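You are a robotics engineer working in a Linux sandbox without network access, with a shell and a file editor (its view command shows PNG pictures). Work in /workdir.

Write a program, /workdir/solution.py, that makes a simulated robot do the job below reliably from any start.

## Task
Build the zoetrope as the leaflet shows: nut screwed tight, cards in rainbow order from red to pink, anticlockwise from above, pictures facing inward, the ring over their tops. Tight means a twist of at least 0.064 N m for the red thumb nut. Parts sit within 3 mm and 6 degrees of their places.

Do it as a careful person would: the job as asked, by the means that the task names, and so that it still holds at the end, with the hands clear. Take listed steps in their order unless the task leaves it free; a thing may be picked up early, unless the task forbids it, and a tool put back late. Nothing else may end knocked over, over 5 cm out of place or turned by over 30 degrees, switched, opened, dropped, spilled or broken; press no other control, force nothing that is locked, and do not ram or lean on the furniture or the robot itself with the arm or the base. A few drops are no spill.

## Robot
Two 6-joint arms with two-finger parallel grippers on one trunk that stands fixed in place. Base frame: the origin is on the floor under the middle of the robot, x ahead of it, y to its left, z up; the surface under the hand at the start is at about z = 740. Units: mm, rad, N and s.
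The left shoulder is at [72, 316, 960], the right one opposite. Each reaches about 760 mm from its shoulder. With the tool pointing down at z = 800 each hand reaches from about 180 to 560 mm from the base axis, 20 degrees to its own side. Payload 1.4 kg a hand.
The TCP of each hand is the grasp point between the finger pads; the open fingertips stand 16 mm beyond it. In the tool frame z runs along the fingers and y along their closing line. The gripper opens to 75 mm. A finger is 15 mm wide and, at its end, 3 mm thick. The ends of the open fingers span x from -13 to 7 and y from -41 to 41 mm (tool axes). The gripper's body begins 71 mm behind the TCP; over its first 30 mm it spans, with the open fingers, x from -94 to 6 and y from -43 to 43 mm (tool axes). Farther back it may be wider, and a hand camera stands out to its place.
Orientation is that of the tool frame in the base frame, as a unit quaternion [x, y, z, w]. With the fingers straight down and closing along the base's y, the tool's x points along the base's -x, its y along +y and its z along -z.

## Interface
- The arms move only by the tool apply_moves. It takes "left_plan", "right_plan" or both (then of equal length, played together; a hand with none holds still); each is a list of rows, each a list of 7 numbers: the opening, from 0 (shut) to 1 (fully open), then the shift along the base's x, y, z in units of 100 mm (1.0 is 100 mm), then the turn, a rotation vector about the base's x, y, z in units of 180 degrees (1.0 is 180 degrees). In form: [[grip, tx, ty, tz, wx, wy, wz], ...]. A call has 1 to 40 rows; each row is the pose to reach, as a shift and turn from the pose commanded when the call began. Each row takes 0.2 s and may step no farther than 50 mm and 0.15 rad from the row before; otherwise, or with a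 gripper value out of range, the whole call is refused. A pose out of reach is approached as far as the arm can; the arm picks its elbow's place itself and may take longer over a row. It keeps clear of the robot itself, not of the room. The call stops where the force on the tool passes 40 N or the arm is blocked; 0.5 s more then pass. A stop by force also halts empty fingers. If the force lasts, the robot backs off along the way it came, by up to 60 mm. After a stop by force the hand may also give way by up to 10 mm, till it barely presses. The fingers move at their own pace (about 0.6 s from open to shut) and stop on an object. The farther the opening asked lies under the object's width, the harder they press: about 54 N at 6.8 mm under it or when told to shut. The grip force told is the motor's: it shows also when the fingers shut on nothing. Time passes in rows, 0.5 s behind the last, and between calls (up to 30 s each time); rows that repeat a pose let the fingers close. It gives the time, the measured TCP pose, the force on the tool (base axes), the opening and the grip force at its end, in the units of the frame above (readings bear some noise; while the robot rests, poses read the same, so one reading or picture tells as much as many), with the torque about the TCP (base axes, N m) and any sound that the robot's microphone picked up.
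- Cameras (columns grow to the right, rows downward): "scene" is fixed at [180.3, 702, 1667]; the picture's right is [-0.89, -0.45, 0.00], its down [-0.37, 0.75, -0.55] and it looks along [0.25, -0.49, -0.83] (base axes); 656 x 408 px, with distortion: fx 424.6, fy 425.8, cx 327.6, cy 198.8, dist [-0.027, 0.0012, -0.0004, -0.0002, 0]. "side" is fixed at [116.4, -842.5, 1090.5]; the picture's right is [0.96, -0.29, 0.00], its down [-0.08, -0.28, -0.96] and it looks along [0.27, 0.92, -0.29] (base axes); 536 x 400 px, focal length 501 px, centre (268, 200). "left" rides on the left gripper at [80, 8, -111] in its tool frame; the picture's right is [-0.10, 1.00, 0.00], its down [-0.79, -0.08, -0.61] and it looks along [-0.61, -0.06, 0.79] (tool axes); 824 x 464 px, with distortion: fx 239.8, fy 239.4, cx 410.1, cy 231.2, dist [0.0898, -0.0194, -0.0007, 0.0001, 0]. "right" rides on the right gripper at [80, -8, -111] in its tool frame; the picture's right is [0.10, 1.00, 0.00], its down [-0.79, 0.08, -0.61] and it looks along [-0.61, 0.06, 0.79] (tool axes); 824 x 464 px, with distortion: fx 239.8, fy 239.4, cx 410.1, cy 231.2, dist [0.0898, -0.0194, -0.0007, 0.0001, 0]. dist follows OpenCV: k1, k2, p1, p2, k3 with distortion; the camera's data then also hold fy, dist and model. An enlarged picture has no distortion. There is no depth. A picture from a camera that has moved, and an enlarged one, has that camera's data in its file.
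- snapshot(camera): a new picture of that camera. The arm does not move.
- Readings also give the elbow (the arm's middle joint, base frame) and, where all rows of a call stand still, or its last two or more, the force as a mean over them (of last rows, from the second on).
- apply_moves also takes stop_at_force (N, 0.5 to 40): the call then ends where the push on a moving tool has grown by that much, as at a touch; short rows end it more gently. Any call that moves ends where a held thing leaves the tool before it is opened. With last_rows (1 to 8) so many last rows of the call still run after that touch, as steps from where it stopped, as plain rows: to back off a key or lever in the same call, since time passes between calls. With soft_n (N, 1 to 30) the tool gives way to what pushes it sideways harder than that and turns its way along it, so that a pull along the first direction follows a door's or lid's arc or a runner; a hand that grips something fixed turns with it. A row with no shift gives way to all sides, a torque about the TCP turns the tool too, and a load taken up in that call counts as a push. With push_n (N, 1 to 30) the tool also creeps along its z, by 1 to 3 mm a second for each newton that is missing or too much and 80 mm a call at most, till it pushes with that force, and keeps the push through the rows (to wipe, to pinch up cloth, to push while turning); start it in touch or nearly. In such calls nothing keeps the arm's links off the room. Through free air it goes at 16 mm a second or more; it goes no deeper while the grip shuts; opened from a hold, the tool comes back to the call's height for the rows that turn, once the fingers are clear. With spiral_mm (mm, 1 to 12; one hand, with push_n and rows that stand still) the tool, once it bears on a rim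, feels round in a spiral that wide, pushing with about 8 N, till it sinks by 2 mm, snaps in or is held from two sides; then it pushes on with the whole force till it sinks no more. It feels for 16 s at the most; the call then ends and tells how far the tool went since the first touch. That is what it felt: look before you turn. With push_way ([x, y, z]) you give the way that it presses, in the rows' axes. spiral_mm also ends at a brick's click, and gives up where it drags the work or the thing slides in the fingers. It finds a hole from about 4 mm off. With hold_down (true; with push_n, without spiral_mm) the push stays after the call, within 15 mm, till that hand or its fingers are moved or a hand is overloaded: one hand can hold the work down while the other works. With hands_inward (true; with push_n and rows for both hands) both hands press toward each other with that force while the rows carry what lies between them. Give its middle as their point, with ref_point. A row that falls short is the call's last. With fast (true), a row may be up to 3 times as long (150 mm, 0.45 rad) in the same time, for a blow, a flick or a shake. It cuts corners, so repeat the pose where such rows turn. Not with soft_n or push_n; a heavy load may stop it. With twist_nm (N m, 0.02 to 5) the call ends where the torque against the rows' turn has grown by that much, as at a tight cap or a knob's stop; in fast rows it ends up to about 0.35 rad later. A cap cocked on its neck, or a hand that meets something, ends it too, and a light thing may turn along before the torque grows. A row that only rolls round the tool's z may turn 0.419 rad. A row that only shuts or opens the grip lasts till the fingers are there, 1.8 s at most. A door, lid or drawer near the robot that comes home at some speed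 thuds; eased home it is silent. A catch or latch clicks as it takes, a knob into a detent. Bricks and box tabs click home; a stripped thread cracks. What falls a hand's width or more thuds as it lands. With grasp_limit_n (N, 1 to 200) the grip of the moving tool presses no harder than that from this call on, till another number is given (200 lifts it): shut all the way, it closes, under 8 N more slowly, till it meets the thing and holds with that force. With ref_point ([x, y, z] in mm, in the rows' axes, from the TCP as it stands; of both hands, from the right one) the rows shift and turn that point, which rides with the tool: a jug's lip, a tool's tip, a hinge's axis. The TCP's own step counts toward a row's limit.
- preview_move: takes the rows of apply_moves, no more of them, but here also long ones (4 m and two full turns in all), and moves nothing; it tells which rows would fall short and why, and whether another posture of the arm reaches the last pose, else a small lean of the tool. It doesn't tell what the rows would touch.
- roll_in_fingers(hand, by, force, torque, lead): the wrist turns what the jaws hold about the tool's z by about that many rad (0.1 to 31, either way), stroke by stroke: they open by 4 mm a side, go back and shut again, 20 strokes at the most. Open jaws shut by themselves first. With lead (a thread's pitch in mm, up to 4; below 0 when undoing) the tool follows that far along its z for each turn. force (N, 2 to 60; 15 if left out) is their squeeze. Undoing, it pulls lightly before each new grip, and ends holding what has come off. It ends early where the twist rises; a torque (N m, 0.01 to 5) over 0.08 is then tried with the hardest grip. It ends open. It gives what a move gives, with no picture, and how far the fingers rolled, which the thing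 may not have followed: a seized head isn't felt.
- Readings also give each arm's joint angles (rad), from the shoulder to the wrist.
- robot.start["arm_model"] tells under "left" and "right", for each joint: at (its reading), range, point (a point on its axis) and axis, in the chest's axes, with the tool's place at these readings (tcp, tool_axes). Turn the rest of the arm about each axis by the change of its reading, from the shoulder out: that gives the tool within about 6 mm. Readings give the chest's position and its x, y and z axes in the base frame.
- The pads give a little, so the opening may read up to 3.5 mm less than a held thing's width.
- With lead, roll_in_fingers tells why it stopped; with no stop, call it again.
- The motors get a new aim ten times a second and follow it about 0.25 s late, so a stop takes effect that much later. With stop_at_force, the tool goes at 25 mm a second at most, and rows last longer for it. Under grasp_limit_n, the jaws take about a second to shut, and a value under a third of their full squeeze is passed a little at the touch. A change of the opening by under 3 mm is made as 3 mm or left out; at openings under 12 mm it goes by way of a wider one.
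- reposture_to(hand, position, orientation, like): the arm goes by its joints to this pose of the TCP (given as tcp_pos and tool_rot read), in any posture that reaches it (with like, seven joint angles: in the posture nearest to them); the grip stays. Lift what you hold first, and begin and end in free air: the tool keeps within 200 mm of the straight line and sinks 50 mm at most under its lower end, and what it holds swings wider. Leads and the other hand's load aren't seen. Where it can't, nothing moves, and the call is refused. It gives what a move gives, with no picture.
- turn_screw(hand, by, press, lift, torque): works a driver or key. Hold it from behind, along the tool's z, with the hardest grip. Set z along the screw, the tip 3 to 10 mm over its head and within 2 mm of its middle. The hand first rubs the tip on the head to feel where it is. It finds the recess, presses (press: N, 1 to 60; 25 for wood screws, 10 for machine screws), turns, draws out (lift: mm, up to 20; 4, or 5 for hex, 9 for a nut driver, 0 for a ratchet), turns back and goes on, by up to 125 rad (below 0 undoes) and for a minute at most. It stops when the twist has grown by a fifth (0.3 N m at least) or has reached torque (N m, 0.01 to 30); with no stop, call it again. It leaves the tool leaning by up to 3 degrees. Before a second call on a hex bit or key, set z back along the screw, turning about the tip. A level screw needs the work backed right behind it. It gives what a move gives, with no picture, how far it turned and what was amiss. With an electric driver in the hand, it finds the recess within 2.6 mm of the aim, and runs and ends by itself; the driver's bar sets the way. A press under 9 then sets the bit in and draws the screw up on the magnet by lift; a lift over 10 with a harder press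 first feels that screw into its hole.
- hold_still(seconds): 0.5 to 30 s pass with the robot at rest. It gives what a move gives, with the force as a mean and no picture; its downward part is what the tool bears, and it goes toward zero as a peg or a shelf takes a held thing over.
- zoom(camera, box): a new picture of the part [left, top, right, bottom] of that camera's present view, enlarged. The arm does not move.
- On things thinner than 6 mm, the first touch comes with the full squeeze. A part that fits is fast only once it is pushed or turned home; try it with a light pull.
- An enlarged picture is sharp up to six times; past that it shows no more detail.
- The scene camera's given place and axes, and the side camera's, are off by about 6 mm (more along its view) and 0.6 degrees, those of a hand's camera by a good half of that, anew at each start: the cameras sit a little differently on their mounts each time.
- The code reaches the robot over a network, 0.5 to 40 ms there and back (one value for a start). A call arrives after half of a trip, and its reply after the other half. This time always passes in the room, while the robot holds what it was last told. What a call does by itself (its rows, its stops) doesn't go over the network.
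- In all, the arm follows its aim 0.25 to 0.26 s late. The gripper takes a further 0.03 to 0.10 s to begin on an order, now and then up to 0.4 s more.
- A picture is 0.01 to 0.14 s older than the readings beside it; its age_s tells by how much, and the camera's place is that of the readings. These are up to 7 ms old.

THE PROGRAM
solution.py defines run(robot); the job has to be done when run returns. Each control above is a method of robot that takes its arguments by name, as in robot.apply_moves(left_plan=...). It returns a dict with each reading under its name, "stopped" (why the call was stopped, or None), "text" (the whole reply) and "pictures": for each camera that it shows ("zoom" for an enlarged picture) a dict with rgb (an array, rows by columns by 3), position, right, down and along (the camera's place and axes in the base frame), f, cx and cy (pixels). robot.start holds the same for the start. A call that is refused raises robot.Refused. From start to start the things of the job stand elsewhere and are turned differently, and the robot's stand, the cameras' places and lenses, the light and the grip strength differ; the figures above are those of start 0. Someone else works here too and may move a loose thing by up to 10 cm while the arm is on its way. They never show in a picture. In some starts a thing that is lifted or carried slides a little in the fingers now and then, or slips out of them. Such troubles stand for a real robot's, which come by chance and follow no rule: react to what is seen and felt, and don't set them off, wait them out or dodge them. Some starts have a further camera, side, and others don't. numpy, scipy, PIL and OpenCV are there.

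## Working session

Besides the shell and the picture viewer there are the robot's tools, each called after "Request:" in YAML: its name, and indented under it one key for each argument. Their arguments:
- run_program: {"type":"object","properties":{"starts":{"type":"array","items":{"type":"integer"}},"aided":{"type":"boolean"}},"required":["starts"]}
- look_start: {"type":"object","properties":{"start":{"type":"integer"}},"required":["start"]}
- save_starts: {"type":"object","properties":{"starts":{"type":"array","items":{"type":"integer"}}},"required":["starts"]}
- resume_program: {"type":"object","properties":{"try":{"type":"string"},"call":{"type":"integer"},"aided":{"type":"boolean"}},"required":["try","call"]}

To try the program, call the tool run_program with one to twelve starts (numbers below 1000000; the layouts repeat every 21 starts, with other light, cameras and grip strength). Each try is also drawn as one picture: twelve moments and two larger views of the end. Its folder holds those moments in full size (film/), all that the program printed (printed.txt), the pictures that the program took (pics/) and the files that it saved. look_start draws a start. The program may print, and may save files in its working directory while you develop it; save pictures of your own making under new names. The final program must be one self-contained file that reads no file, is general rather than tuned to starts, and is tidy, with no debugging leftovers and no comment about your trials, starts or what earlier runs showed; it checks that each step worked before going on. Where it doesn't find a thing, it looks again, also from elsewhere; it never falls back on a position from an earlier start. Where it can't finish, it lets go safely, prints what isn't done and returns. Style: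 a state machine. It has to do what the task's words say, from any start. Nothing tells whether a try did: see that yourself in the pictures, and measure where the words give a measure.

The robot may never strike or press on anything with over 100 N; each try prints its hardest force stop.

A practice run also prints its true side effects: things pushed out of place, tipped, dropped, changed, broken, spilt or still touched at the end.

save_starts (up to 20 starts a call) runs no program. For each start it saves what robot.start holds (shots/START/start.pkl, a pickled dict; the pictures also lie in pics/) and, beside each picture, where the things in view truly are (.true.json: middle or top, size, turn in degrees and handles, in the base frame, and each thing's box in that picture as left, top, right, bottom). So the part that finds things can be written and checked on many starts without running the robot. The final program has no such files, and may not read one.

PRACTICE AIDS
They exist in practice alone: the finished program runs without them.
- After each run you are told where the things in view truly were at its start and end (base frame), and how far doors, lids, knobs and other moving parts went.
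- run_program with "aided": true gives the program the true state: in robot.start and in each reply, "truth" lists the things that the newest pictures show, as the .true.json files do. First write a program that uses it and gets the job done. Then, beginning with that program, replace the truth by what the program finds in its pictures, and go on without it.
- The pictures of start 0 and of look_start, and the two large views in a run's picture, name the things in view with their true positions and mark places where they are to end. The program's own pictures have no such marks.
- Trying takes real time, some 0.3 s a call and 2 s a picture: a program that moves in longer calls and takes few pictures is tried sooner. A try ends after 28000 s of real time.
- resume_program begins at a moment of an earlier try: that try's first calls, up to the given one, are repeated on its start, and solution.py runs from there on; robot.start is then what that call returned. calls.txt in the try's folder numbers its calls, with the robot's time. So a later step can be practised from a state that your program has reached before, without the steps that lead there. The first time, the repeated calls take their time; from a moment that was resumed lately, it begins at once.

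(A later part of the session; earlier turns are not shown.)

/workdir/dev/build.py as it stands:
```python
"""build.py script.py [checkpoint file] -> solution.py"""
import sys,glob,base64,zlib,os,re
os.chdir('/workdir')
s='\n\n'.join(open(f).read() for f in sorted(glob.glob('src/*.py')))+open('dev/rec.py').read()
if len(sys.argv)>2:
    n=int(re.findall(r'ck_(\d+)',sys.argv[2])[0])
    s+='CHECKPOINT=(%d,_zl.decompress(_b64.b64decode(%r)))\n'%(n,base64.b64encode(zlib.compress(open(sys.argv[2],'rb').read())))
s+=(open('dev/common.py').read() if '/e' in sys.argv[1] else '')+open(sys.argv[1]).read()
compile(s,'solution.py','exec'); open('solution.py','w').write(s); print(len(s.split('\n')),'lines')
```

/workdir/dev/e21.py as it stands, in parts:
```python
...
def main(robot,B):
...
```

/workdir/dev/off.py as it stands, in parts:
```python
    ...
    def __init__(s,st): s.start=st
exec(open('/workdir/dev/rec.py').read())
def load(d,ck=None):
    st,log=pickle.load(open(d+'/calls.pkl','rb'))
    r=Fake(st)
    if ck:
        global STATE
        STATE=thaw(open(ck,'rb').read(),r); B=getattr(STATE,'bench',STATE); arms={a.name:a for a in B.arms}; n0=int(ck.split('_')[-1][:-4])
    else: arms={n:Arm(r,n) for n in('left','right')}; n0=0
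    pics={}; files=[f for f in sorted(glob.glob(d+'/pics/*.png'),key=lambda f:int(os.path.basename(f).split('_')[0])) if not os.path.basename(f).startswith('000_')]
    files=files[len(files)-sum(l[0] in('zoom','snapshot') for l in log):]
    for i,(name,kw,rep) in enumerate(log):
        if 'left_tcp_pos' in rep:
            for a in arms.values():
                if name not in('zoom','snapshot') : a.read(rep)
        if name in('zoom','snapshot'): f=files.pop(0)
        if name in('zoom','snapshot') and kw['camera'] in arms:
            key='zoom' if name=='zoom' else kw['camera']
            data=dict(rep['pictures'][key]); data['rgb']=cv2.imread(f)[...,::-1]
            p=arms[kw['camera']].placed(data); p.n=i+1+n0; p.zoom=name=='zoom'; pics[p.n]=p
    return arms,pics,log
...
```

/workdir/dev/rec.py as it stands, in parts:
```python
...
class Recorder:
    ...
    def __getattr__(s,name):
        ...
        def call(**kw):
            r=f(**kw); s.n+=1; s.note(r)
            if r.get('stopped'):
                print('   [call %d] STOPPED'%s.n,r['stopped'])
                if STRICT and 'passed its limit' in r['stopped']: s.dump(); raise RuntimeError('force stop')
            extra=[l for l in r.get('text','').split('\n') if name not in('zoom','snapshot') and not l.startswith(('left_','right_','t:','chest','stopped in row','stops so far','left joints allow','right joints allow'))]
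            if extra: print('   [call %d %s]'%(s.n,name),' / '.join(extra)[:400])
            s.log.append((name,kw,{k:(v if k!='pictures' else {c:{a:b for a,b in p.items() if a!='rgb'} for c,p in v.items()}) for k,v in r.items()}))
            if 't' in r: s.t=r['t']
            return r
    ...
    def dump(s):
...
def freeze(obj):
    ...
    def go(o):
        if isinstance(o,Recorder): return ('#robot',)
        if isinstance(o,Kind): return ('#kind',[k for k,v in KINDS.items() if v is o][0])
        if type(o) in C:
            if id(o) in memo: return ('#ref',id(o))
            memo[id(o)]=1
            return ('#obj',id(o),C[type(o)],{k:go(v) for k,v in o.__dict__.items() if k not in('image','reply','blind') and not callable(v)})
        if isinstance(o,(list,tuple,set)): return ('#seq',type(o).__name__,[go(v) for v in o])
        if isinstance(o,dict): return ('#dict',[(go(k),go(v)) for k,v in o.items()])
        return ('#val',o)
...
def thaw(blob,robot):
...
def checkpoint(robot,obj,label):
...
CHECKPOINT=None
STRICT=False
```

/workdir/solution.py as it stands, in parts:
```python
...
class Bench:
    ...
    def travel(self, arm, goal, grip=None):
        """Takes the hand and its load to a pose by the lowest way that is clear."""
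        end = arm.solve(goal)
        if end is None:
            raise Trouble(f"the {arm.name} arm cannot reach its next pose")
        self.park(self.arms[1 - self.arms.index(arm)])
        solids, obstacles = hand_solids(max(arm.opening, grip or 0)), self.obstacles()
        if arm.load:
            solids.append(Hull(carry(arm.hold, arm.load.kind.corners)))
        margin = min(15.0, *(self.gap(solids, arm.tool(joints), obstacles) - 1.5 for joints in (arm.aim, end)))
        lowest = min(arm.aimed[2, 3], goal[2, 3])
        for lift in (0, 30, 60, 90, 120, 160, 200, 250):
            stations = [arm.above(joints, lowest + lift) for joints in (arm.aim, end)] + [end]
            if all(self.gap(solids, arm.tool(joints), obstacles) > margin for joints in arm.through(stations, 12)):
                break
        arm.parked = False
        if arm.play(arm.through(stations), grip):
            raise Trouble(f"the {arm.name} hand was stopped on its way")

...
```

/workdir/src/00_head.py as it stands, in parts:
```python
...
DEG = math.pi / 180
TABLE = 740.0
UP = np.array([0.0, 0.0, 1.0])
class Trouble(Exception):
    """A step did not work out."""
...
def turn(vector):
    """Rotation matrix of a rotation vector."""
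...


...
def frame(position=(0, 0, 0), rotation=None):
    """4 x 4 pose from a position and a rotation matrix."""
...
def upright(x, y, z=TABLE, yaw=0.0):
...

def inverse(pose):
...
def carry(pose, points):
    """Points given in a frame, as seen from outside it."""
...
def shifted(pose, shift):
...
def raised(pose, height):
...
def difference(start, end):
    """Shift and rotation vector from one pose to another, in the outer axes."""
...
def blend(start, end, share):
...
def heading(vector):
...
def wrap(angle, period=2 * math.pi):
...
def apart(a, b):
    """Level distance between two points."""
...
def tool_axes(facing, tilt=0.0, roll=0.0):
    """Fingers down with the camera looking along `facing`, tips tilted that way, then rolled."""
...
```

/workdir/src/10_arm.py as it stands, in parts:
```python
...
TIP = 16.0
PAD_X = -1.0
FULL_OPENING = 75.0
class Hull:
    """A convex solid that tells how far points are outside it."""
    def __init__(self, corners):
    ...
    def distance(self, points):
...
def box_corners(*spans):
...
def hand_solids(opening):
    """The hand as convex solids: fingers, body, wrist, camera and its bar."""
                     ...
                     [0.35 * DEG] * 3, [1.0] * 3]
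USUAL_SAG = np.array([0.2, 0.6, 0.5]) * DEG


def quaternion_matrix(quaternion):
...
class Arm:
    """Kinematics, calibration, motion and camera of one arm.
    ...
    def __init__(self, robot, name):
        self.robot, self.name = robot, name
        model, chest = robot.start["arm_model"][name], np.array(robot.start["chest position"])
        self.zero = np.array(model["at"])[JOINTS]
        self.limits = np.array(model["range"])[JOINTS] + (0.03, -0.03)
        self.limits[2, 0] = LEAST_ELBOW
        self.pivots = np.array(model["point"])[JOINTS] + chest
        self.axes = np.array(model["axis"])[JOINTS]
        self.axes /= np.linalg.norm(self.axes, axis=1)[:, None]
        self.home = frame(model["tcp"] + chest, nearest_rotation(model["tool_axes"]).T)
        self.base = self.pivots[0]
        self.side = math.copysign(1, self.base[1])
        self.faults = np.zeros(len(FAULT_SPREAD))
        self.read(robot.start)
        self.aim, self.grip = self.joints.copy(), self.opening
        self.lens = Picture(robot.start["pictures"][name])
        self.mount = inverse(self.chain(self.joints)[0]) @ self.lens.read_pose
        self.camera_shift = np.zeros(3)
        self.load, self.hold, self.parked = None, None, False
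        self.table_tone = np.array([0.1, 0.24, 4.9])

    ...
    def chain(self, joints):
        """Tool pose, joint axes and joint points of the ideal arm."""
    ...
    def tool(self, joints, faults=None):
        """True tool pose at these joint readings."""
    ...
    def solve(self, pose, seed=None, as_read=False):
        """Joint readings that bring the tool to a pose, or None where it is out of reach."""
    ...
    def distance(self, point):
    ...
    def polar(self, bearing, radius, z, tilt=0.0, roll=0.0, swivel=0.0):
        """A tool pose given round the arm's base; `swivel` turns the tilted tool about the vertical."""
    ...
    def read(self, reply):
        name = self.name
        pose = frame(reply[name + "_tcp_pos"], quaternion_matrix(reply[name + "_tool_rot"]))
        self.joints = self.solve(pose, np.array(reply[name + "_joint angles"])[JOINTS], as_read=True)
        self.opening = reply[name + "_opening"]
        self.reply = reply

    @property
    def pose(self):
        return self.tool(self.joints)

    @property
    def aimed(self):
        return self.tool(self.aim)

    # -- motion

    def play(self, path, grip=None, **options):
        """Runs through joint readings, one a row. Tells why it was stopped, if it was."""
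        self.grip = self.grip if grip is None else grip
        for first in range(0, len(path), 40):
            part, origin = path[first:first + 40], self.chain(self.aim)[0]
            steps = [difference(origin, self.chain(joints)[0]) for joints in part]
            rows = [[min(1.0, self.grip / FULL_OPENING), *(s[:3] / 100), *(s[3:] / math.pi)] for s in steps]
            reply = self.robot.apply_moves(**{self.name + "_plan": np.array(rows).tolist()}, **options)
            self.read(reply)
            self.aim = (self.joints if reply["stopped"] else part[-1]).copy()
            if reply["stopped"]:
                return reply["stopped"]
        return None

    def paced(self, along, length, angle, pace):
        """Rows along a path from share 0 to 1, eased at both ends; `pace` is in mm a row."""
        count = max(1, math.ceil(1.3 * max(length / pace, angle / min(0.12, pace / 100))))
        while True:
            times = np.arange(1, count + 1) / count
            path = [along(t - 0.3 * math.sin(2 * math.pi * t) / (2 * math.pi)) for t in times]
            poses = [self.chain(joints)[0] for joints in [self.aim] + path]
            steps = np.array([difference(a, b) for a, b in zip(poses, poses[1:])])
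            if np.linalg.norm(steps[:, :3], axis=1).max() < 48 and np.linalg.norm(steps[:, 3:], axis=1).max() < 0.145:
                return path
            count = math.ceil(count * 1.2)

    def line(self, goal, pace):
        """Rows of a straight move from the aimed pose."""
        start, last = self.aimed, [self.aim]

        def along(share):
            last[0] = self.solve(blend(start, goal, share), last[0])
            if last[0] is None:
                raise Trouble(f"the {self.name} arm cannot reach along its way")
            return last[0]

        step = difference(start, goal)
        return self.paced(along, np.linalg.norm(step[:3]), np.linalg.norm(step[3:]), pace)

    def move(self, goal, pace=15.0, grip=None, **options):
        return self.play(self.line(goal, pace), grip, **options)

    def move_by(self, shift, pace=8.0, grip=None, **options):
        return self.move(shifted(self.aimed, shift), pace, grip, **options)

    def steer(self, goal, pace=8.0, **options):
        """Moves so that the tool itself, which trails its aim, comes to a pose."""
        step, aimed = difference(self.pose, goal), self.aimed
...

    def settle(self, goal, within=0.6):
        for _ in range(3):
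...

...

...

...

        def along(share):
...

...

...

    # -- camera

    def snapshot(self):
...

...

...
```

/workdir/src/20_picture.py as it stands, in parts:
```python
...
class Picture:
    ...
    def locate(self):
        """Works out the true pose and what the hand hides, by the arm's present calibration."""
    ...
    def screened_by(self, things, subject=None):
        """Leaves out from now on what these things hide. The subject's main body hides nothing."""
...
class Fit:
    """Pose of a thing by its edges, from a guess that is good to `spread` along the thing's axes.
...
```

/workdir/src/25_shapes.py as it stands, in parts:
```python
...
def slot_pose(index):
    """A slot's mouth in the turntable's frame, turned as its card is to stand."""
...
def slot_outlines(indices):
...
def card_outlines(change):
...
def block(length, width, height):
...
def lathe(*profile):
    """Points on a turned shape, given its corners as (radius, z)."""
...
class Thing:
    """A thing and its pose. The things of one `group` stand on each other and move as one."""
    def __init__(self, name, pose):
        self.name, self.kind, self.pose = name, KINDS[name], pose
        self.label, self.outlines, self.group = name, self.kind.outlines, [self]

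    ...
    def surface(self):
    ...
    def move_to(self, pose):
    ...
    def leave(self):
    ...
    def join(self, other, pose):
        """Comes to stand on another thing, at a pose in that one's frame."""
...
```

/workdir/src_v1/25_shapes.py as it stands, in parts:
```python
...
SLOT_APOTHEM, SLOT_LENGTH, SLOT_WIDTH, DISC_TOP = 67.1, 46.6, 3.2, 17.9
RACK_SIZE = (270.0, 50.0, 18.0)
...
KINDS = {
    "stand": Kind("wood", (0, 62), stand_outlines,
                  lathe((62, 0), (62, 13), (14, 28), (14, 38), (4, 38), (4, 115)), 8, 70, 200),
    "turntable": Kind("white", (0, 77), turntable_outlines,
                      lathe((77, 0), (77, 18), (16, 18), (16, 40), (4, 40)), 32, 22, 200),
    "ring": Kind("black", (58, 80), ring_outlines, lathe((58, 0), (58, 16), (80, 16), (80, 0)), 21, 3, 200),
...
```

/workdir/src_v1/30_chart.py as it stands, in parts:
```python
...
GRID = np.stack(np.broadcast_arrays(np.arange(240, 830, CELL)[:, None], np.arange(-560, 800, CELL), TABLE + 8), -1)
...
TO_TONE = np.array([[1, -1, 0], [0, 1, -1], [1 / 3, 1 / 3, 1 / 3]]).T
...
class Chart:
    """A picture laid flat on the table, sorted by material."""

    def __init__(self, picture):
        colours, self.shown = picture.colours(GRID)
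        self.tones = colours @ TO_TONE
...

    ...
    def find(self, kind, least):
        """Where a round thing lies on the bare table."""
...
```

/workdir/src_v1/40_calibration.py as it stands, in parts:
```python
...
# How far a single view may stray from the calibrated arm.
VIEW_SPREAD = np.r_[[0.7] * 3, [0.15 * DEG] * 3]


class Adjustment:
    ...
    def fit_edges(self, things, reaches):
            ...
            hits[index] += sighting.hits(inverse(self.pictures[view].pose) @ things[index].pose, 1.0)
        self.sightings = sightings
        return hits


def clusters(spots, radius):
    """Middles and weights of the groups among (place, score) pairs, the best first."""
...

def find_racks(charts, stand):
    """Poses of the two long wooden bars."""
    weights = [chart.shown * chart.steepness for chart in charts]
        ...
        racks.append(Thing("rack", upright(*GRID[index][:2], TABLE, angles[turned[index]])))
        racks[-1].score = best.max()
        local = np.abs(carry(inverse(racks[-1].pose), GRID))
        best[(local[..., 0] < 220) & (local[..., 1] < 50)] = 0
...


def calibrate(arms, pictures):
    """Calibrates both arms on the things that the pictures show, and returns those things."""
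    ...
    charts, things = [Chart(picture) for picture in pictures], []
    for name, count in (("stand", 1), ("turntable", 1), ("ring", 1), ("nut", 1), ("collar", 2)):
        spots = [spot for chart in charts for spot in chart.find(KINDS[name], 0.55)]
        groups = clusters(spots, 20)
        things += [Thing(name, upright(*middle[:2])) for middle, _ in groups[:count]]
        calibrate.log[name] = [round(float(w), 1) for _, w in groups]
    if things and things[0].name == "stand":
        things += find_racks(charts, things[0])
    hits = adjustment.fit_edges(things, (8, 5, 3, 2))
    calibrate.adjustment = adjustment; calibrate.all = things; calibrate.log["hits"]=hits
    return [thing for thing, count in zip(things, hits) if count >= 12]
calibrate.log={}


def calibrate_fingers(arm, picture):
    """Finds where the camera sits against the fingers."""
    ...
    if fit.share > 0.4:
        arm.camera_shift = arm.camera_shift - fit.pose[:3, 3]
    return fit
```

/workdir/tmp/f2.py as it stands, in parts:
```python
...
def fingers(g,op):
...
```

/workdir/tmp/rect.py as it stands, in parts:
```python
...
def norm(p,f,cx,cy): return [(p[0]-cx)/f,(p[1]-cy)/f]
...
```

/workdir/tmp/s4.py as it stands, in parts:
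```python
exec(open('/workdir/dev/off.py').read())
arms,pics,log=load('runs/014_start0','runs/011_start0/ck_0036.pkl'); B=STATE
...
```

```bash
cd /workdir && python3 - <<'E'
p='src/10_arm.py'; s=open(p).read()
a=s.index('    # -- motion'); b=s.index('    # -- camera')
s=s[:a]+'''    # -- motion

    def play(self, path, grip=None, **options):
        """Runs through joint readings, one a row. Tells whether a twist that was asked for stopped it."""
        self.grip = self.grip if grip is None else grip
        for first in range(0, len(path), 40):
            part, origin = path[first:first + 40], self.chain(self.aim)[0]
            steps = [difference(origin, self.chain(joints)[0]) for joints in part]
            rows = [[min(1.0, self.grip / FULL_OPENING), *(s[:3] / 100), *(s[3:] / math.pi)] for s in steps]
            try:
                reply = self.robot.apply_moves(**{self.name + "_plan": np.array(rows).tolist()}, **options)
            except self.robot.Refused as refusal:
                raise Trouble(f"a move of the {self.name} arm was refused: {refusal}") from None
            self.read(reply)
            self.aim = (self.joints if reply["stopped"] else part[-1]).copy()
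            if reply["stopped"] and "twist_nm" in options:
                return True
            if reply["stopped"]:
                raise Trouble(f"the {self.name} arm was stopped: {reply['stopped']}")
        return False

    def paced(self, start, along, count):
        """At least `count` rows along a path from share 0 to 1, eased at both ends."""
        count = max(1, math.ceil(count))
        while True:
            times = np.arange(1, count + 1) / count
            path = [along(t - 0.3 * math.sin(2 * math.pi * t) / (2 * math.pi)) for t in times]
            poses = [self.chain(joints)[0] for joints in [start] + path]
            steps = np.array([difference(a, b) for a, b in zip(poses, poses[1:])])
            if np.linalg.norm(steps[:, :3], axis=1).max() < 48 and np.linalg.norm(steps[:, 3:], axis=1).max() < 0.145:
                return path
            if count > 200:
                raise Trouble(f"the {self.name} arm has no smooth way")
            count = math.ceil(count * 1.2)

    def following(self, poses, seed=None):
        """Joint readings for tool poses that lie close to each other."""
        path = [self.aim if seed is None else seed]
        for pose in poses:
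            path.append(self.solve(pose, path[-1]))
            if path[-1] is None:
                raise Trouble(f"the {self.name} arm cannot reach along its way")
        return path[1:]

    def line(self, goal, pace):
        """Rows of a straight move from the aimed pose; `pace` is in mm a row."""
        start, step = self.aimed, difference(self.aimed, goal)
        count = 1.3 * max(np.linalg.norm(step[:3]) / pace, np.linalg.norm(step[3:]) / min(0.12, pace / 100))
        return self.paced(self.aim, lambda share: self.following([blend(start, goal, share)])[0], count)

    def move(self, goal, pace=12.0, grip=None):
        self.play(self.line(goal, pace), grip)

    def move_by(self, shift, pace=8.0, grip=None):
        self.move(shifted(self.aimed, shift), pace, grip)

    def steer(self, goal, pace=8.0):
        """Moves so that the tool itself, which trails its aim, comes to a pose."""
        step, aimed = difference(self.pose, goal), self.aimed
        self.move(frame(aimed[:3, 3] + step[:3], turn(step[3:]) @ aimed[:3, :3]), pace)

    def settle(self, goal, within=0.8):
        for _ in range(3):
            step = difference(self.pose, goal)
            if np.linalg.norm(step[:3]) < within and np.linalg.norm(step[3:]) < within * DEG:
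                return
            self.steer(goal)

    def swivel(self, axis, in_tool, start, end, pace, grip=None, **options):
        """Turns about the z of a frame, which lies at `in_tool` in the tool; `pace` is in rad a row."""
        angles = np.linspace(start, end, math.ceil(abs(end - start) / pace) + 1)
        poses = [axis @ upright(0, 0, 0, angle) @ inverse(in_tool) for angle in angles]
        approach = self.line(poses[0], 8.0)
        return self.play(approach + self.following(poses[1:], approach[-1]), grip, **options)

    def pressing(self, joints, force):
        """The aim at which the soft joints, held at these readings, press the fingertips on with a force."""
        pose, axes, pivots = self.chain(joints)
        return joints + np.cross(axes, carry(pose, TIP * UP) - pivots) @ force / JOINT_STIFFNESS

    @property
    def held_up(self):
        """How far the tool stands above its aim."""
        return self.pose[2, 3] - self.aimed[2, 3]

    def drawn_in(self, pose, seed=None):
        """Joint readings for a pose, drawn toward the base as far as the reach demands."""
        inward = np.r_[self.base[:2] - pose[:2, 3], 0] / self.distance(pose[:3, 3])
        for pull in range(0, 260, 15):
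            joints = self.solve(shifted(pose, pull * inward), seed)
            if joints is not None:
                return joints
        return self.aim if seed is None else seed

    def above(self, joints, height):
        pose = self.tool(joints)
        return self.drawn_in(raised(pose, height - pose[2, 3]), joints) if height > pose[2, 3] else joints

    def through(self, stations, pace=38.0):
        """Rows from the aimed joint readings by way of others."""
        path = [self.aim]
        for station in stations:
            start = path[-1]
            step = difference(self.chain(start)[0], self.chain(station)[0])
            count = 1.3 * max(np.linalg.norm(step[:3]) / pace, np.linalg.norm(step[3:]) / 0.14)
            if count > 0.01:
                path += self.paced(start, lambda share: start + share * (station - start), count + 1)
        return path[1:]

    def set_grip(self, opening, **options):
        self.play([self.aim], opening, **options)

'''+s[b:]
s=s.replace('''USUAL_SAG = np.array([0.2, 0.6, 0.5]) * DEG
''','''USUAL_SAG = np.array([0.2, 0.6, 0.5]) * DEG
JOINT_STIFFNESS = np.array([80, 80, 80, 10, 10, 10]) * 1000.0
''')
s=s.replace("self.load, self.hold, self.parked = None, None, False","self.load, self.hold, self.way_out, self.parked = None, None, None, False")
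s=s.replace("        self.reply = reply\n","")
open(p,'w').write(s)

p='src/30_chart.py'; s=open(p).read()
s=s.replace('''    def __init__(self, picture):
        colours, self.shown = picture.colours(GRID)''','''    def __init__(self, picture, height=0.0):
        colours, self.shown = picture.colours(GRID + height * UP)''')
s+='''

# ---------------------------------------------------------------- telling the cards apart

# The cards in rainbow order, with their tones against white.
RAINBOW = {"red": (1.1, 0.13), "orange": (0.64, 1.07), "yellow": (0.21, 1.3), "green": (-0.59, 0.68),
           "teal": (-0.87, 0.0), "blue": (-0.3, -0.55), "purple": (0.5, -0.75), "pink": (0.5, -0.2)}
WHITE = np.array([-0.1, -0.22])
FACE = box_corners(np.arange(-15, 16, 3), (0,), np.arange(21, 80, 2))


def read_face(card, pictures, things):
    """A card's tone, and a number that is above zero if its picture faces its y."""
    readings, weights = [np.zeros(3)], [1e-9]
    for picture in pictures:
        colours, shown = picture.screened_by(things, card).colours(carry(card.pose, FACE))
        if shown.mean() > 0.9:
            eye = carry(inverse(card.pose), picture.pose[:3, 3]) - FACE.mean(0)
            tones = (colours[shown] @ TO_TONE - picture.arm.table_tone)[:, :2] - WHITE
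            strength = np.linalg.norm(tones, axis=1)
            pictured = np.median(strength) < 0.55 * np.percentile(strength, 96)
            side = np.sign(eye[1]) * (1 if pictured else -1)
            readings.append(np.r_[tones[strength >= np.percentile(strength, 93)].mean(0), side])
            weights.append((1e5 * abs(eye[1]) / np.linalg.norm(eye) ** 3) ** 3)
    reading = np.average(readings, 0, weights)
    return reading[:2], reading[2]


def name_cards(cards, pictures, things):
    """Gives each card its colour and turns its frame to its picture."""
    tones, sides = zip(*(read_face(card, pictures, things) for card in cards))
    misses = np.linalg.norm(np.array(tones)[:, None] - np.array(list(RAINBOW.values())), axis=-1)
    for index, choice in zip(*linear_sum_assignment(misses ** 2)):
        card, colour = cards[index], list(RAINBOW)[choice]
        if misses[index, choice] > 0.6 * np.linalg.norm(RAINBOW[colour]) or abs(sides[index]) < 0.3:
            raise Trouble(f"the {colour} card is not clearly seen")
        card.colour, card.label = colour, colour + " card"
        card.pose = card.pose @ upright(0, 0, 0, 0 if sides[index] > 0 else math.pi)


def card_change(colour):
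    """How the colour changes from a card to the pale things behind it."""
    change = np.linalg.solve(TO_TONE.T, np.r_[np.array([0.1, 0.15]) - RAINBOW[colour], 0])
    return 1.2 * change / np.linalg.norm(change)
'''
open(p,'w').write(s)

p='src/40_calibration.py'; s=open(p).read()
s=s.replace("        self.sightings = sightings\n","").replace("        racks[-1].score = best.max()\n","")
s=s.replace('''        groups = clusters(spots, 20)
        things += [Thing(name, upright(*middle[:2])) for middle, _ in groups[:count]]
        calibrate.log[name] = [round(float(w), 1) for _, w in groups]
''','''        things += [Thing(name, upright(*middle[:2])) for middle, _ in clusters(spots, 20)[:count]]
''')
s=s.replace('''    calibrate.adjustment = adjustment; calibrate.all = things; calibrate.log["hits"]=hits\n''','').replace("calibrate.log={}\n","")
s=s.replace('''    for name, count in (("stand", 1), ("turntable", 1), ("ring", 1), ("nut", 1), ("collar", 2)):''','''    for name, count in ROUND_PARTS.items():''')
s=s.replace('''VIEW_SPREAD = np.r_[[0.7] * 3, [0.15 * DEG] * 3]
''','''VIEW_SPREAD = np.r_[[0.7] * 3, [0.15 * DEG] * 3]
ROUND_PARTS = {"stand": 1, "turntable": 1, "ring": 1, "nut": 1, "collar": 2}
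''')
s=s.replace('''def find_racks(charts, stand):
    """Poses of the two long wooden bars."""''','''def find_racks(charts, stand):
    """The long wooden bars."""''')
s=s.replace('''        arm.camera_shift = arm.camera_shift - fit.pose[:3, 3]
    return fit''','''        arm.camera_shift = arm.camera_shift - fit.pose[:3, 3]
    return fit.share > 0.4''')
open(p,'w').write(s)
p='src/25_shapes.py'; s=open(p).read()
s=s.replace("self.label, self.outlines, self.group = name, self.kind.outlines, [self]","self.label, self.colour, self.group = name, None, [self]")
open(p,'w').write(s)
E
python3 - <<'E'
import sys; sys.path.insert(0,'/workdir/dev')
from off import *
arms,pics,log=load('/workdir/runs/009_start0'); L=arms['left']
for pose in (L.polar(0,400,800),L.polar(0,600,800),L.polar(0,500,800,0,0,1.5)):
    t=time.time(); 
    for i in range(20): j=L.solve(pose)
    print((time.time()-t)/20*1e3,'ms',j is not None)
for z in (760,830,880,905,930):
    print(z,[ (t,sw,max([r for r in range(350,760,5) if L.solve(L.polar(0,r,z,t*DEG,0,sw*DEG)) is not None]or[0])) for t,sw in((0,0),(0,45),(0,90),(6,0),(12,0),(20,0),(30,0),(38,0),(44,0))])
print('roll 90',[(t,max([r for r in range(350,800,5) if L.solve(L.polar(0,r,760,t*DEG,90*DEG)) is not None]or[0])) for t in (15,25,35,45,55,62)])
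print('min',[(z,t,min([r for r in range(100,400,10) if L.solve(L.polar(0,r,z,t*DEG)) is not None]or[0])) for z in (760,930) for t in (0,10,20,30,44)])
E
```

```text
1.4362335205078125 ms True
2.49556303024292 ms False
1.6961097717285156 ms True
760 [(0, 0, 485), (0, 45, 495), (0, 90, 525), (6, 0, 510), (12, 0, 535), (20, 0, 570), (30, 0, 610), (38, 0, 640), (44, 0, 665)]
830 [(0, 0, 475), (0, 45, 485), (0, 90, 515), (6, 0, 500), (12, 0, 525), (20, 0, 560), (30, 0, 600), (38, 0, 635), (44, 0, 660)]
880 [(0, 0, 460), (0, 45, 470), (0, 90, 500), (6, 0, 485), (12, 0, 510), (20, 0, 545), (30, 0, 590), (38, 0, 625), (44, 0, 650)]
905 [(0, 0, 445), (0, 45, 455), (0, 90, 485), (6, 0, 475), (12, 0, 500), (20, 0, 535), (30, 0, 580), (38, 0, 615), (44, 0, 640)]
930 [(0, 0, 425), (0, 45, 440), (0, 90, 470), (6, 0, 465), (12, 0, 490), (20, 0, 525), (30, 0, 570), (38, 0, 605), (44, 0, 635)]
roll 90 [(15, 590), (25, 630), (35, 665), (45, 695), (55, 720), (62, 730)]
min [(760, 0, 100), (760, 10, 100), (760, 20, 150), (760, 30, 190), (760, 44, 250), (930, 0, 100), (930, 10, 100), (930, 20, 100), (930, 30, 100), (930, 44, 110)]
```

```bash
cd /workdir && cat > src/50_bench.py <<'E'
# ---------------------------------------------------------------- moving and looking among the things

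# Views of the survey: bearing from the arm's base toward its own side, radius, height, tilt, roll.
SURVEY = {
    "left": [(28, 360, 1000, 5, 0), (12, 450, 930, 0, -90), (0, 450, 950, 10, 0), (0, 330, 1000, 0, 0),
             (-30, 400, 925, 0, 85), (-28, 450, 950, 10, 20), (-38, 330, 990, 0, 0), (-48, 430, 930, 0, -40),
             (-22, 440, 925, 0, -80)],
    "right": [(5, 330, 1000, 0, 0), (-5, 440, 925, 0, 85), (-12, 450, 950, 10, 0), (-32, 330, 990, 0, 0),
              (-42, 470, 950, 15, -10), (-48, 430, 930, 0, -40), (-22, 440, 925, 0, -80)],
}
WELL_SEEN = 0.5


def level(pose, z=None):
    """The upright pose nearest to another."""
    return upright(*pose[:2, 3], pose[2, 3] if z is None else z, heading(pose[:3, 0]))


def outlines_of(thing):
    return card_outlines(card_change(thing.colour)) if thing.colour else thing.kind.outlines


class Bench:
    """The things on the table, ways for the hands among them, and looks at them."""

    def __init__(self, arms):
        self.arms, self.things = arms, []

    def named(self, name):
        return [thing for thing in self.things if thing.name == name]

    def nearest_arms(self, point):
        return sorted(self.arms, key=lambda arm: arm.distance(point))

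    def obstacles(self, skip=()):
        skip = [*skip, *(arm.load for arm in self.arms)]
        return np.vstack([np.zeros((1, 3))] + [thing.surface for thing in self.things if thing not in skip])

    # -- ways

    @staticmethod
    def gap(solids, pose, obstacles):
        """Least distance of solids that ride on a pose from the obstacles."""
        near = carry(inverse(pose), obstacles[np.linalg.norm(obstacles - pose[:3, 3], axis=1) < 280])
        return min(solid.distance(near).min(initial=100.0) for solid in solids)

    @staticmethod
    def headroom(solids, pose):
        return min(carry(pose, solid.corners)[:, 2].min() for solid in solids) - TABLE

    def travel(self, arm, goal, grip=None):
        """Takes the hand and its load to a pose by the lowest way that is clear."""
        end = arm.solve(goal)
        if end is None:
            raise Trouble(f"the {arm.name} arm cannot reach its next pose")
        self.park(self.arms[1 - self.arms.index(arm)])
        solids, obstacles = list(hand_solids(round(max(arm.opening, grip or 0)))), self.obstacles()
        if arm.load:
            solids += [Hull(carry(arm.hold, solid.corners)) for solid in arm.load.kind.solids]

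        def room(pose):
            return min(self.gap(solids, pose, obstacles), self.headroom(solids, pose) - 12)

        ends = [(pose[:3, 3], room(pose) - 2) for pose in (arm.aimed, goal)]

        def slack(stations):
            poses = [arm.tool(joints) for joints in arm.through(stations, 14)]
            return min((room(pose) - min(18, *(gap + 0.15 * apart(pose[:3, 3], at) for at, gap in ends))
                        for pose in poses), default=0)

        ways = []
        for lift in (0, 25, 50, 80, 110, 140, 180, 220, 260):
            stations = [arm.above(joints, min(arm.aimed[2, 3], goal[2, 3]) + lift) for joints in (arm.aim, end)] + [end]
            ways.append((slack(stations), stations))
            if ways[-1][0] >= 0:
                break
        least, stations = max(ways, key=lambda way: way[0])
        if least < -8:
            raise Trouble(f"the {arm.name} hand has no clear way")
        arm.parked, arm.way_out = False, None
        arm.play(arm.through(stations) or [arm.aim], grip)

    def park(self, arm):
        if not arm.parked:
            goal = arm.drawn_in(arm.polar(arm.side * 45 * DEG, 300, 990))
            arm.play(arm.through([arm.above(arm.aim, 990), goal]) or [arm.aim])
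            arm.parked, arm.way_out = True, None

    def view(self, arm, bearing, radius, z, tilt=0.0, roll=0.0):
        """A picture from high up."""
        self.travel(arm, arm.tool(arm.drawn_in(arm.polar(bearing, radius, z, tilt, roll))), FULL_OPENING)
        return arm.snapshot()

    # -- the survey

    def survey(self, aside):
        """Calibrates the arms and finds all things, with the views turned by an angle."""
        pictures = []
        for arm in self.arms:
            for bearing, radius, z, tilt, roll in SURVEY[arm.name]:
                pictures.append(self.view(arm, arm.side * bearing * DEG + aside, radius, z, tilt * DEG,
                                          arm.side * roll * DEG))
                if len(pictures) % 3 == 1 and not arm.camera_shift.any():
                    calibrate_fingers(arm, arm.close_up(carry(arm.pose, box_corners((-20, 8), (-62, 62), (-45, 28)))))
        for picture in pictures:
            picture.locate()
        self.things = calibrate(self.arms, pictures)
        missing = [name for name, count in {**ROUND_PARTS, "rack": 2}.items() if len(self.named(name)) < count]
        if missing:
            raise Trouble("not found: " + ", ".join(missing))
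        for rack in self.named("rack"):
            arm = self.nearest_arms(rack.place)[0]
            pictures.append(self.view(arm, arm.bearing(rack.place) + aside, arm.distance(rack.place) - 70, 930, 12 * DEG))
            for along in RACK_SLOTS:
                self.things.append(Thing("card", np.eye(4)))
                self.things[-1].join(rack, frame((along, 0, RACK_FLOOR)))
        name_cards(self.named("card"), pictures, self.things)

    # -- looks

    def close_up(self, arm, thing, border=14.0):
        """An enlarged picture of a thing, without what the others hide."""
        if arm.load:
            arm.load.pose = arm.pose @ arm.hold
        middle = thing.surface.mean(0)
        spokes = thing.surface - middle
        spokes *= 1 + border / np.linalg.norm(spokes, axis=1, keepdims=True)
        return arm.close_up(middle + spokes).screened_by(self.things, thing)

    def look(self, arm, thing):
        """Corrects the pose of a thing, and of all that it stands with. Tells whether it was there."""
        picture = self.close_up(arm, thing)
        fit = self.fit(picture, thing, thing.pose)
        if fit.share > WELL_SEEN:
            thing.move_to(fit.pose)
        return fit.share > WELL_SEEN

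    def fit(self, picture, thing, guess, reach=8.0):
        spread = (reach, reach, 2.0, 0.005, 0.005, 0.03 if thing.name == "rack" else 1e-4)
        fit = Fit(picture, level(guess), thing.kind.outlines, spread, reach)
        if thing.name == "turntable" and len(thing.group) > 1 and fit.share > 0.3:
            return self.fit_slots(picture, thing, fit)
        return fit

    def fit_slots(self, picture, turntable, rim):
        """Refines the fit of the mounted turntable on its empty slots."""
        cards = [thing for thing in turntable.group if thing.name == "card"]
        empty = [index for index in range(8) if all(apart(carry(turntable.pose @ slot_pose(index), UP), card.place) > 20
                                                    for card in cards)]
        if not empty:
            return rim
        middles = np.vstack([carry(slot_pose(index), np.outer(np.linspace(-22, 22, 12), (1, 0, 0))) for index in empty])

        def brightness(yaw):
            colours, shown = picture.colours(carry(rim.pose @ upright(0, 0, 0, yaw), middles))
            return colours[shown].mean() if shown.sum() > 2 else np.inf

        yaw = min(np.arange(-4, 4.1, 0.5) * DEG if cards else np.arange(-22, 23) * DEG, key=brightness)
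        slots = Fit(picture, rim.pose @ upright(0, 0, 0, yaw), slot_outlines(empty), (1.5, 1.5, 1.5, 0.008, 0.008, 0.03), 2)
        return slots if slots.share > WELL_SEEN else rim

    def look_at_card(self, arm, card, spread):
        """Corrects the pose of a standing card alone. Tells whether it was there."""
        fit = Fit(self.close_up(arm, card), card.pose, outlines_of(card), spread, 5, pivot=7 * UP)
        if fit.share > WELL_SEEN:
            card.pose = fit.pose
        return fit.share > WELL_SEEN

    def look_at_load(self, arm):
        """Measures how the load sits in the fingers."""
        thing = arm.load
        if thing.colour:
            spread, reach, pivot = (3, 0.4, 1.0, 0.01, 0.02, 0.01), 3, 75 * UP
        else:
            spread, reach, pivot = (2.5, 2.5, 2.0, 0.02, 0.02, 1e-4), 4, thing.kind.floor * UP
        picture = self.close_up(arm, thing, 10.0)
        fit = Fit(picture, picture.tool @ arm.hold, outlines_of(thing), spread, reach, 0.005, pivot=pivot)
        if fit.share < WELL_SEEN:
            raise Trouble(f"the {thing.label} does not sit well in the fingers")
        arm.hold = inverse(picture.tool) @ fit.pose

    def find_again(self, thing):
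        """Looks for a thing that is not where it was, from ever other places."""
        for bearing, short, z in ((0, 90, 960), (14, 140, 980), (-14, 140, 980), (0, 0, 960), (35, 90, 980),
                                  (-35, 90, 980)):
            for arm in [arm for arm in self.nearest_arms(thing.place) if not arm.load][:1]:
                radius = np.clip(arm.distance(thing.place) - short, 230, 500)
                picture = self.view(arm, arm.bearing(thing.place) + bearing * DEG, radius, z, 12 * DEG)
                if self.find_in(picture, thing):
                    return
        raise Trouble(f"the {thing.label} is not to be seen")

    def find_in(self, picture, thing):
        """Seeks a thing in a wide picture. Tells whether it was found."""
        height = thing.place[2] if thing.name == "turntable" and len(thing.group) > 1 else TABLE
        chart = Chart(picture.screened_by([]), height - TABLE)
        if thing.name == "rack":
            guesses = [upright(*rack.place, heading(thing.pose[:3, 0]) + wrap(
                heading(rack.pose[:3, 0]) - heading(thing.pose[:3, 0]), math.pi))
                for rack in find_racks([chart], self.named("stand")[0])]
        else:
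            guesses = [upright(*place[:2], height, heading(thing.pose[:3, 0])) for place, _ in chart.find(thing.kind, 0.2)]
        twins = [other for other in self.named(thing.name) if other is not thing]
        before = thing.pose
        for guess in sorted(guesses, key=lambda pose: apart(pose[:3, 3], thing.place)):
            if all(apart(guess[:3, 3], twin.place) > 20 for twin in twins):
                thing.move_to(guess)
                fit = self.fit(picture.screened_by(self.things, thing), thing, guess, 10.0)
                if fit.share > WELL_SEEN:
                    thing.move_to(level(fit.pose))
                    return True
        thing.move_to(before)
        return False
E
cat > src/55_hands.py <<'E'
# ---------------------------------------------------------------- taking, setting down and dragging

ALL_TILTS = (0, 10, 20, 30, 38, 44)
SWIVELS = (0, 20, -20, 40, -40, 60, -60, 80, -80, 100, -100)
# Where the fingertips press to drag a thing: how far from its middle toward the arm, and how high.
DRAG_SPOTS = {"rack": (12, 18), "turntable": (50, 18), "ring": (69, 16), "stand": (54, 15.5), "collar": (-1, 12),
              "nut": (-1, 14)}
DRAG_PRESS, DRAG_PULL = 6.0, 3.0


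def pinch(point, facing, tilt):
    """The tool pose whose pads close on an upright line, with the fingertips down at a point of it."""
    rotation = tool_axes(facing, tilt)
    middle = rotation @ (PAD_X, 0, TIP - 6)
    lowest = (box_corners((-7.1, 5.5), (0,), (TIP,)) @ rotation.T)[:, 2].min()
    return frame(point - np.array([middle[0], middle[1], lowest]), rotation)


def grasps(arm, thing, pose, tilts):
    """Tool poses that take a thing standing at a pose, the plainest first."""
    point, bearing = carry(pose, thing.kind.floor * UP), arm.bearing(pose[:3, 3])
    if thing.name == "card":
        return [pinch(point, heading(pose[:3, 0]) + back, tilt * DEG) for tilt in tilts for back in (0, math.pi)]
    options = sorted(itertools.product(tilts, SWIVELS), key=lambda option: option[0] + abs(option[1]) / 5)
    if thing.name == "ring":
        return [pinch(carry(upright(*point, bearing + swivel * DEG), (0, side * 69, 0)), bearing + swivel * DEG, tilt * DEG)
                for tilt, swivel in options for side in (-1, 1)]
    return [pinch(point, bearing + swivel * DEG, tilt * DEG) for tilt, swivel in options]


def backed(tool, thing):
    """A grasp drawn back along the fingers until they are well over the thing."""
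    return tool @ frame(-max(28.0, thing.kind.height - thing.kind.floor + 16) / -tool[2, 2] * UP)


def span(thing):
    """The opening with which the fingers go round a thing."""
    return thing.kind.width + 18


class Hands(Bench):
    """What the hands do with the things."""

    # -- choosing

    def workable(self, arm, poses, opening, obstacles):
        """Whether the hand reaches these poses with some reach to spare, and is clear of everything."""
        solids, joints = hand_solids(round(opening)), None
        for pose in poses:
            outward = (pose[:3, 3] - arm.base) * (1, 1, 0) / arm.distance(pose[:3, 3])
            joints = arm.solve(shifted(pose, 7 * outward), joints)
            if joints is None or abs(joints[5]) > arm.limits[5, 1] - 5 * DEG:
                return False
        return all(self.headroom(solids, pose) > 2 and self.gap(solids, pose, obstacles) > 5 for pose in poses)

    def holds(self, arm, thing, pose, tilts, obstacles):
        """The workable ways to hold a thing that stands at a pose, as its pose in the tool."""
        if arm.distance(pose[:3, 3]) < 680 + thing.kind.inner:
            for tool in grasps(arm, thing, pose, tilts):
                if self.workable(arm, (tool, raised(tool, 25), backed(tool, thing)), span(thing), obstacles):
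                    yield inverse(tool) @ pose

    def setting(self, arm, thing, hold, place, lift, obstacles):
        """A pose at a place in which the arm can set down a round thing from a height, or None."""
        facing = heading(-inverse(hold)[:3, 0])
        for swivel in SWIVELS:
            pose = upright(*place, arm.bearing(place) + swivel * DEG - facing)
            tool = pose @ inverse(hold)
            if self.workable(arm, (raised(tool, lift), tool), span(thing), obstacles):
                return pose
        return None

    def transfer(self, thing, start, place, lift, tilts, around_start, around_place, arms=None):
        """An arm and a hold that take a round thing from a pose to a place, or None."""
        for arm in arms or self.nearest_arms(start[:3, 3]):
            failed = []
            for hold in self.holds(arm, thing, start, tilts, around_start):
                alike = np.r_[hold[:3, 2], hold[1, 3] / 100]
                if all(np.linalg.norm(alike - other) > 0.05 for other in failed):
                    if self.setting(arm, thing, hold, place, lift, around_place) is not None:
                        return arm, hold
                    failed.append(alike)
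        return None

    def free(self, thing, pose, obstacles, margin):
        """Whether a thing at a pose keeps a margin from the obstacles."""
        if thing.name == "rack":
            return self.gap([block(*RACK_SIZE[:2], 95)], pose, obstacles) > margin
        return np.linalg.norm(obstacles[:, :2] - pose[:2, 3], axis=1).min() > thing.kind.outer + margin

    # -- doing

    def close_on(self, arm, thing, hold, squeeze=200):
        """Goes to a thing, looks at it and shuts the fingers on it."""
        self.travel(arm, backed(thing.pose @ inverse(hold), thing), span(thing) + 8)
        if thing.colour:
            there = self.look_at_card(arm, thing, (4, 4, 1.2, 0.04, 0.008, 0.025))
        else:
            there = self.look(arm, thing)
        if not there:
            self.find_again(next(t for t in thing.group if t.name in ("rack", "turntable")) if thing.colour else thing)
            raise Trouble(f"the {thing.label} was not where it had been")
        tool = level(thing.pose) @ inverse(hold)
        tool[:3, 3] = (thing.pose @ inverse(hold))[:3, 3]
        arm.way_out, arm.grip = backed(tool, thing), span(thing)
        arm.steer(arm.way_out)
        arm.steer(tool)
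        if arm.held_up > 6:
            raise Trouble(f"the fingers came down on something at the {thing.label}")
        arm.settle(tool)
        arm.set_grip(0, grasp_limit_n=squeeze)
        self.check_width(arm, thing)

    @staticmethod
    def check_width(arm, thing):
        if not max(1.2, thing.kind.width - 5) < arm.opening < thing.kind.width + 3:
            raise Trouble(f"the {thing.label} is not between the fingers")

    def pick(self, arm, thing, hold):
        self.close_on(arm, thing, hold)
        thing.leave()
        arm.load, arm.hold = thing, inverse(arm.pose) @ thing.pose
        if thing.colour:
            top = carry(arm.hold, 75 * UP) * (1, 0, 1)
            arm.hold = frame(top, hold[:3, :3]) @ frame(-75 * UP)
        else:
            arm.hold[1, 3] = hold[1, 3]
        arm.way_out = raised(arm.aimed, 25)
        arm.move(arm.way_out, 6.0)
        self.check_width(arm, thing)
        self.look_at_load(arm)

    @staticmethod
    def release(arm):
        """Opens the fingers and draws them back."""
        thing, arm.load = arm.load, None
        thing.pose = level(arm.pose @ arm.hold)
        arm.way_out = backed(arm.pose, thing)
        arm.set_grip(span(thing) - 4)
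        arm.move(arm.way_out)

    def put(self, arm, place):
        """Sets the load down on the table."""
        thing = arm.load
        pose = self.setting(arm, thing, arm.hold, place, 20, self.obstacles())
        if pose is None:
            raise Trouble(f"the {thing.label} cannot be set down")
        self.travel(arm, raised(pose, 20) @ inverse(arm.hold))
        self.look_at_load(arm)
        arm.way_out = arm.aimed
        arm.steer(raised(pose, -2) @ inverse(arm.hold), 5.0)
        self.release(arm)
        thing.pose = level(thing.pose, TABLE)
        if not self.look(arm, thing):
            self.find_again(thing)

    def drag_way(self, thing, pose, shift, obstacles):
        """An arm and the tool's pose, in the thing's frame, for dragging it from a pose, or None."""
        arm = self.nearest_arms(pose[:3, 3])[0]
        facing = arm.bearing(pose[:3, 3])
        if thing.name == "rack":
            facing += wrap(heading(pose[:3, 1]) - facing, math.pi)
        inset, height = DRAG_SPOTS[thing.name]
        spot = carry(upright(*pose[:3, 3], facing), (-inset, 0, height))
        shares = np.linspace(0, 1, 2 + int(np.linalg.norm(shift) / 20))
        if all(self.free(thing, shifted(pose, share * shift), obstacles, 8) for share in shares[1:]):
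            for tilt, roll in itertools.product((22, 30, 38, 46, 54, 60), (90, -90)):
                rotation = tool_axes(facing, tilt * DEG, roll * DEG)
                tool = frame(spot - rotation @ (PAD_X, 0, TIP) + 2.8 * math.sin(tilt * DEG) * UP, rotation)
                poses = [shifted(tool, share * shift) for share in shares]
                if self.workable(arm, poses + [raised(poses[0], 22), raised(poses[-1], 22)], 8, obstacles):
                    return arm, inverse(pose) @ tool
        return None

    def drag(self, thing, shift):
        """Slides a thing over the table under the shut fingertips."""
        way = self.drag_way(thing, level(thing.pose), shift, self.obstacles(thing.group))
        if way is None:
            raise Trouble(f"the {thing.label} cannot be dragged")
        arm, touch = way
        self.travel(arm, raised(thing.pose @ touch, 22), 0)
        if not self.look(arm, thing):
            self.find_again(thing)
            raise Trouble(f"the {thing.label} was not where it had been")
        tool, arm.way_out = thing.pose @ touch, arm.aimed
        arm.steer(raised(tool, 3))
        arm.settle(raised(tool, 1.5), 1.5)
        count = math.ceil(np.linalg.norm(shift) / 5)
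        path = arm.following(shifted(tool, share * shift) for share in np.linspace(0, 1, count + 1))
        force, ramp = DRAG_PULL * shift / np.linalg.norm(shift) - DRAG_PRESS * UP, np.linspace(0.25, 1, 4)
        arm.way_out = raised(shifted(tool, shift), 22)
        arm.play([arm.pressing(path[0], share * force) for share in ramp] + [arm.pressing(j, force) for j in path]
                 + [arm.pressing(path[-1], share * force) for share in ramp[::-1]] + path[-1:])
        arm.move(arm.way_out)
        thing.move_to(shifted(thing.pose, shift))
        if not self.look(arm, thing):
            self.find_again(thing)
E
cat > src/60_job.py <<'E'
# ---------------------------------------------------------------- the job

# Heights over the table at which the parts come to rest on the spindle, and tilts of the tool for mounting them.
LOWER_COLLAR_SEAT, TURNTABLE_SEAT, UPPER_COLLAR_SEAT, NUT_SEAT = 40.0, 52.0, 92.0, 104.5
MOUNTING_TILTS = {"collar": (0, 10, 20, 30), "turntable": (20,), "nut": (0,), "ring": (0, 10, 20, 30)}
CARD_TILTS = (0, 12, 24)
CARD_TOP = TURNTABLE_SEAT + DISC_TOP - SLOT_DEPTH + CARD_SIZE[2]
CARD_ORDER = ("blue", "teal", "green", "yellow", "purple", "pink", "red", "orange")
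STROKE = 104 * DEG
# Level offsets of further tries at a fit.
SEARCH = [(0, 0), (0, 0), (1.2, 0), (-1.2, 0), (0, 1.2), (0, -1.2), (2.2, 0), (-2.2, 0)]
TRIES_PER_STATE = 6


class Job:
    """The state machine. Each state does one step, checks it and names the next state."""

    def __init__(self, robot):
        self.hands = Hands([Arm(robot, "left"), Arm(robot, "right")])
        self.state, self.troubles = "survey", 0
        self.site, self.first_slot, self.homes = None, None, []

    def run(self):
        while self.state != "done":
            try:
                self.step()
            except Trouble as trouble:
                print(f"{self.state}: {trouble}")
                self.troubles += 1
                if self.troubles >= TRIES_PER_STATE:
                    return self.give_up()
        print("The zoetrope is built.")

    def step(self):
        if self.troubles:
            self.recover()
        self.state, self.troubles = getattr(self, self.state)(), 0

    def recover(self):
        """Brings the hands out of touch, and looks for what they have lost."""
        lost = []
        for arm in self.hands.arms:
            if arm.load and arm.opening < max(1.2, arm.load.kind.width - 5):
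                arm.load.pose = level(arm.pose @ arm.hold, TABLE)
                lost, arm.load = lost + [arm.load], None
            if arm.way_out is not None:
                if not arm.load:
                    arm.set_grip(max(arm.grip, arm.opening + 12))
                way_out, arm.way_out = arm.way_out, None
                arm.move(way_out, 8.0)
        for thing in lost:
            self.hands.find_again(thing)

    def give_up(self):
        print(f"Not done: the step '{self.state}' and those after it.")
        for arm in self.hands.arms:
            try:
                self.recover()
                self.hands.park(arm)
            except Trouble as trouble:
                print(f"The {arm.name} hand is not clear: {trouble}")

    # -- the things

    def part(self, name):
        return self.hands.named(name)[0]

    @property
    def stack(self):
        return self.part("stand").group

    @property
    def anchor(self):
        """The part of the stack that is best seen."""
        return self.part("turntable" if self.part("turntable") in self.stack else "stand")

    def axis(self, height):
        """The point of the spindle at a height over the table."""
        return carry(self.part("stand").pose, height * UP)

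    def loose(self, name):
        """The parts of a kind that are still to be mounted: one in hand first, then the nearest."""
        held = [arm.load for arm in self.hands.arms]
        return sorted((thing for thing in self.hands.named(name) if thing not in self.stack),
                      key=lambda thing: (thing not in held, apart(thing.place, self.axis(0))))

    def holder(self, thing):
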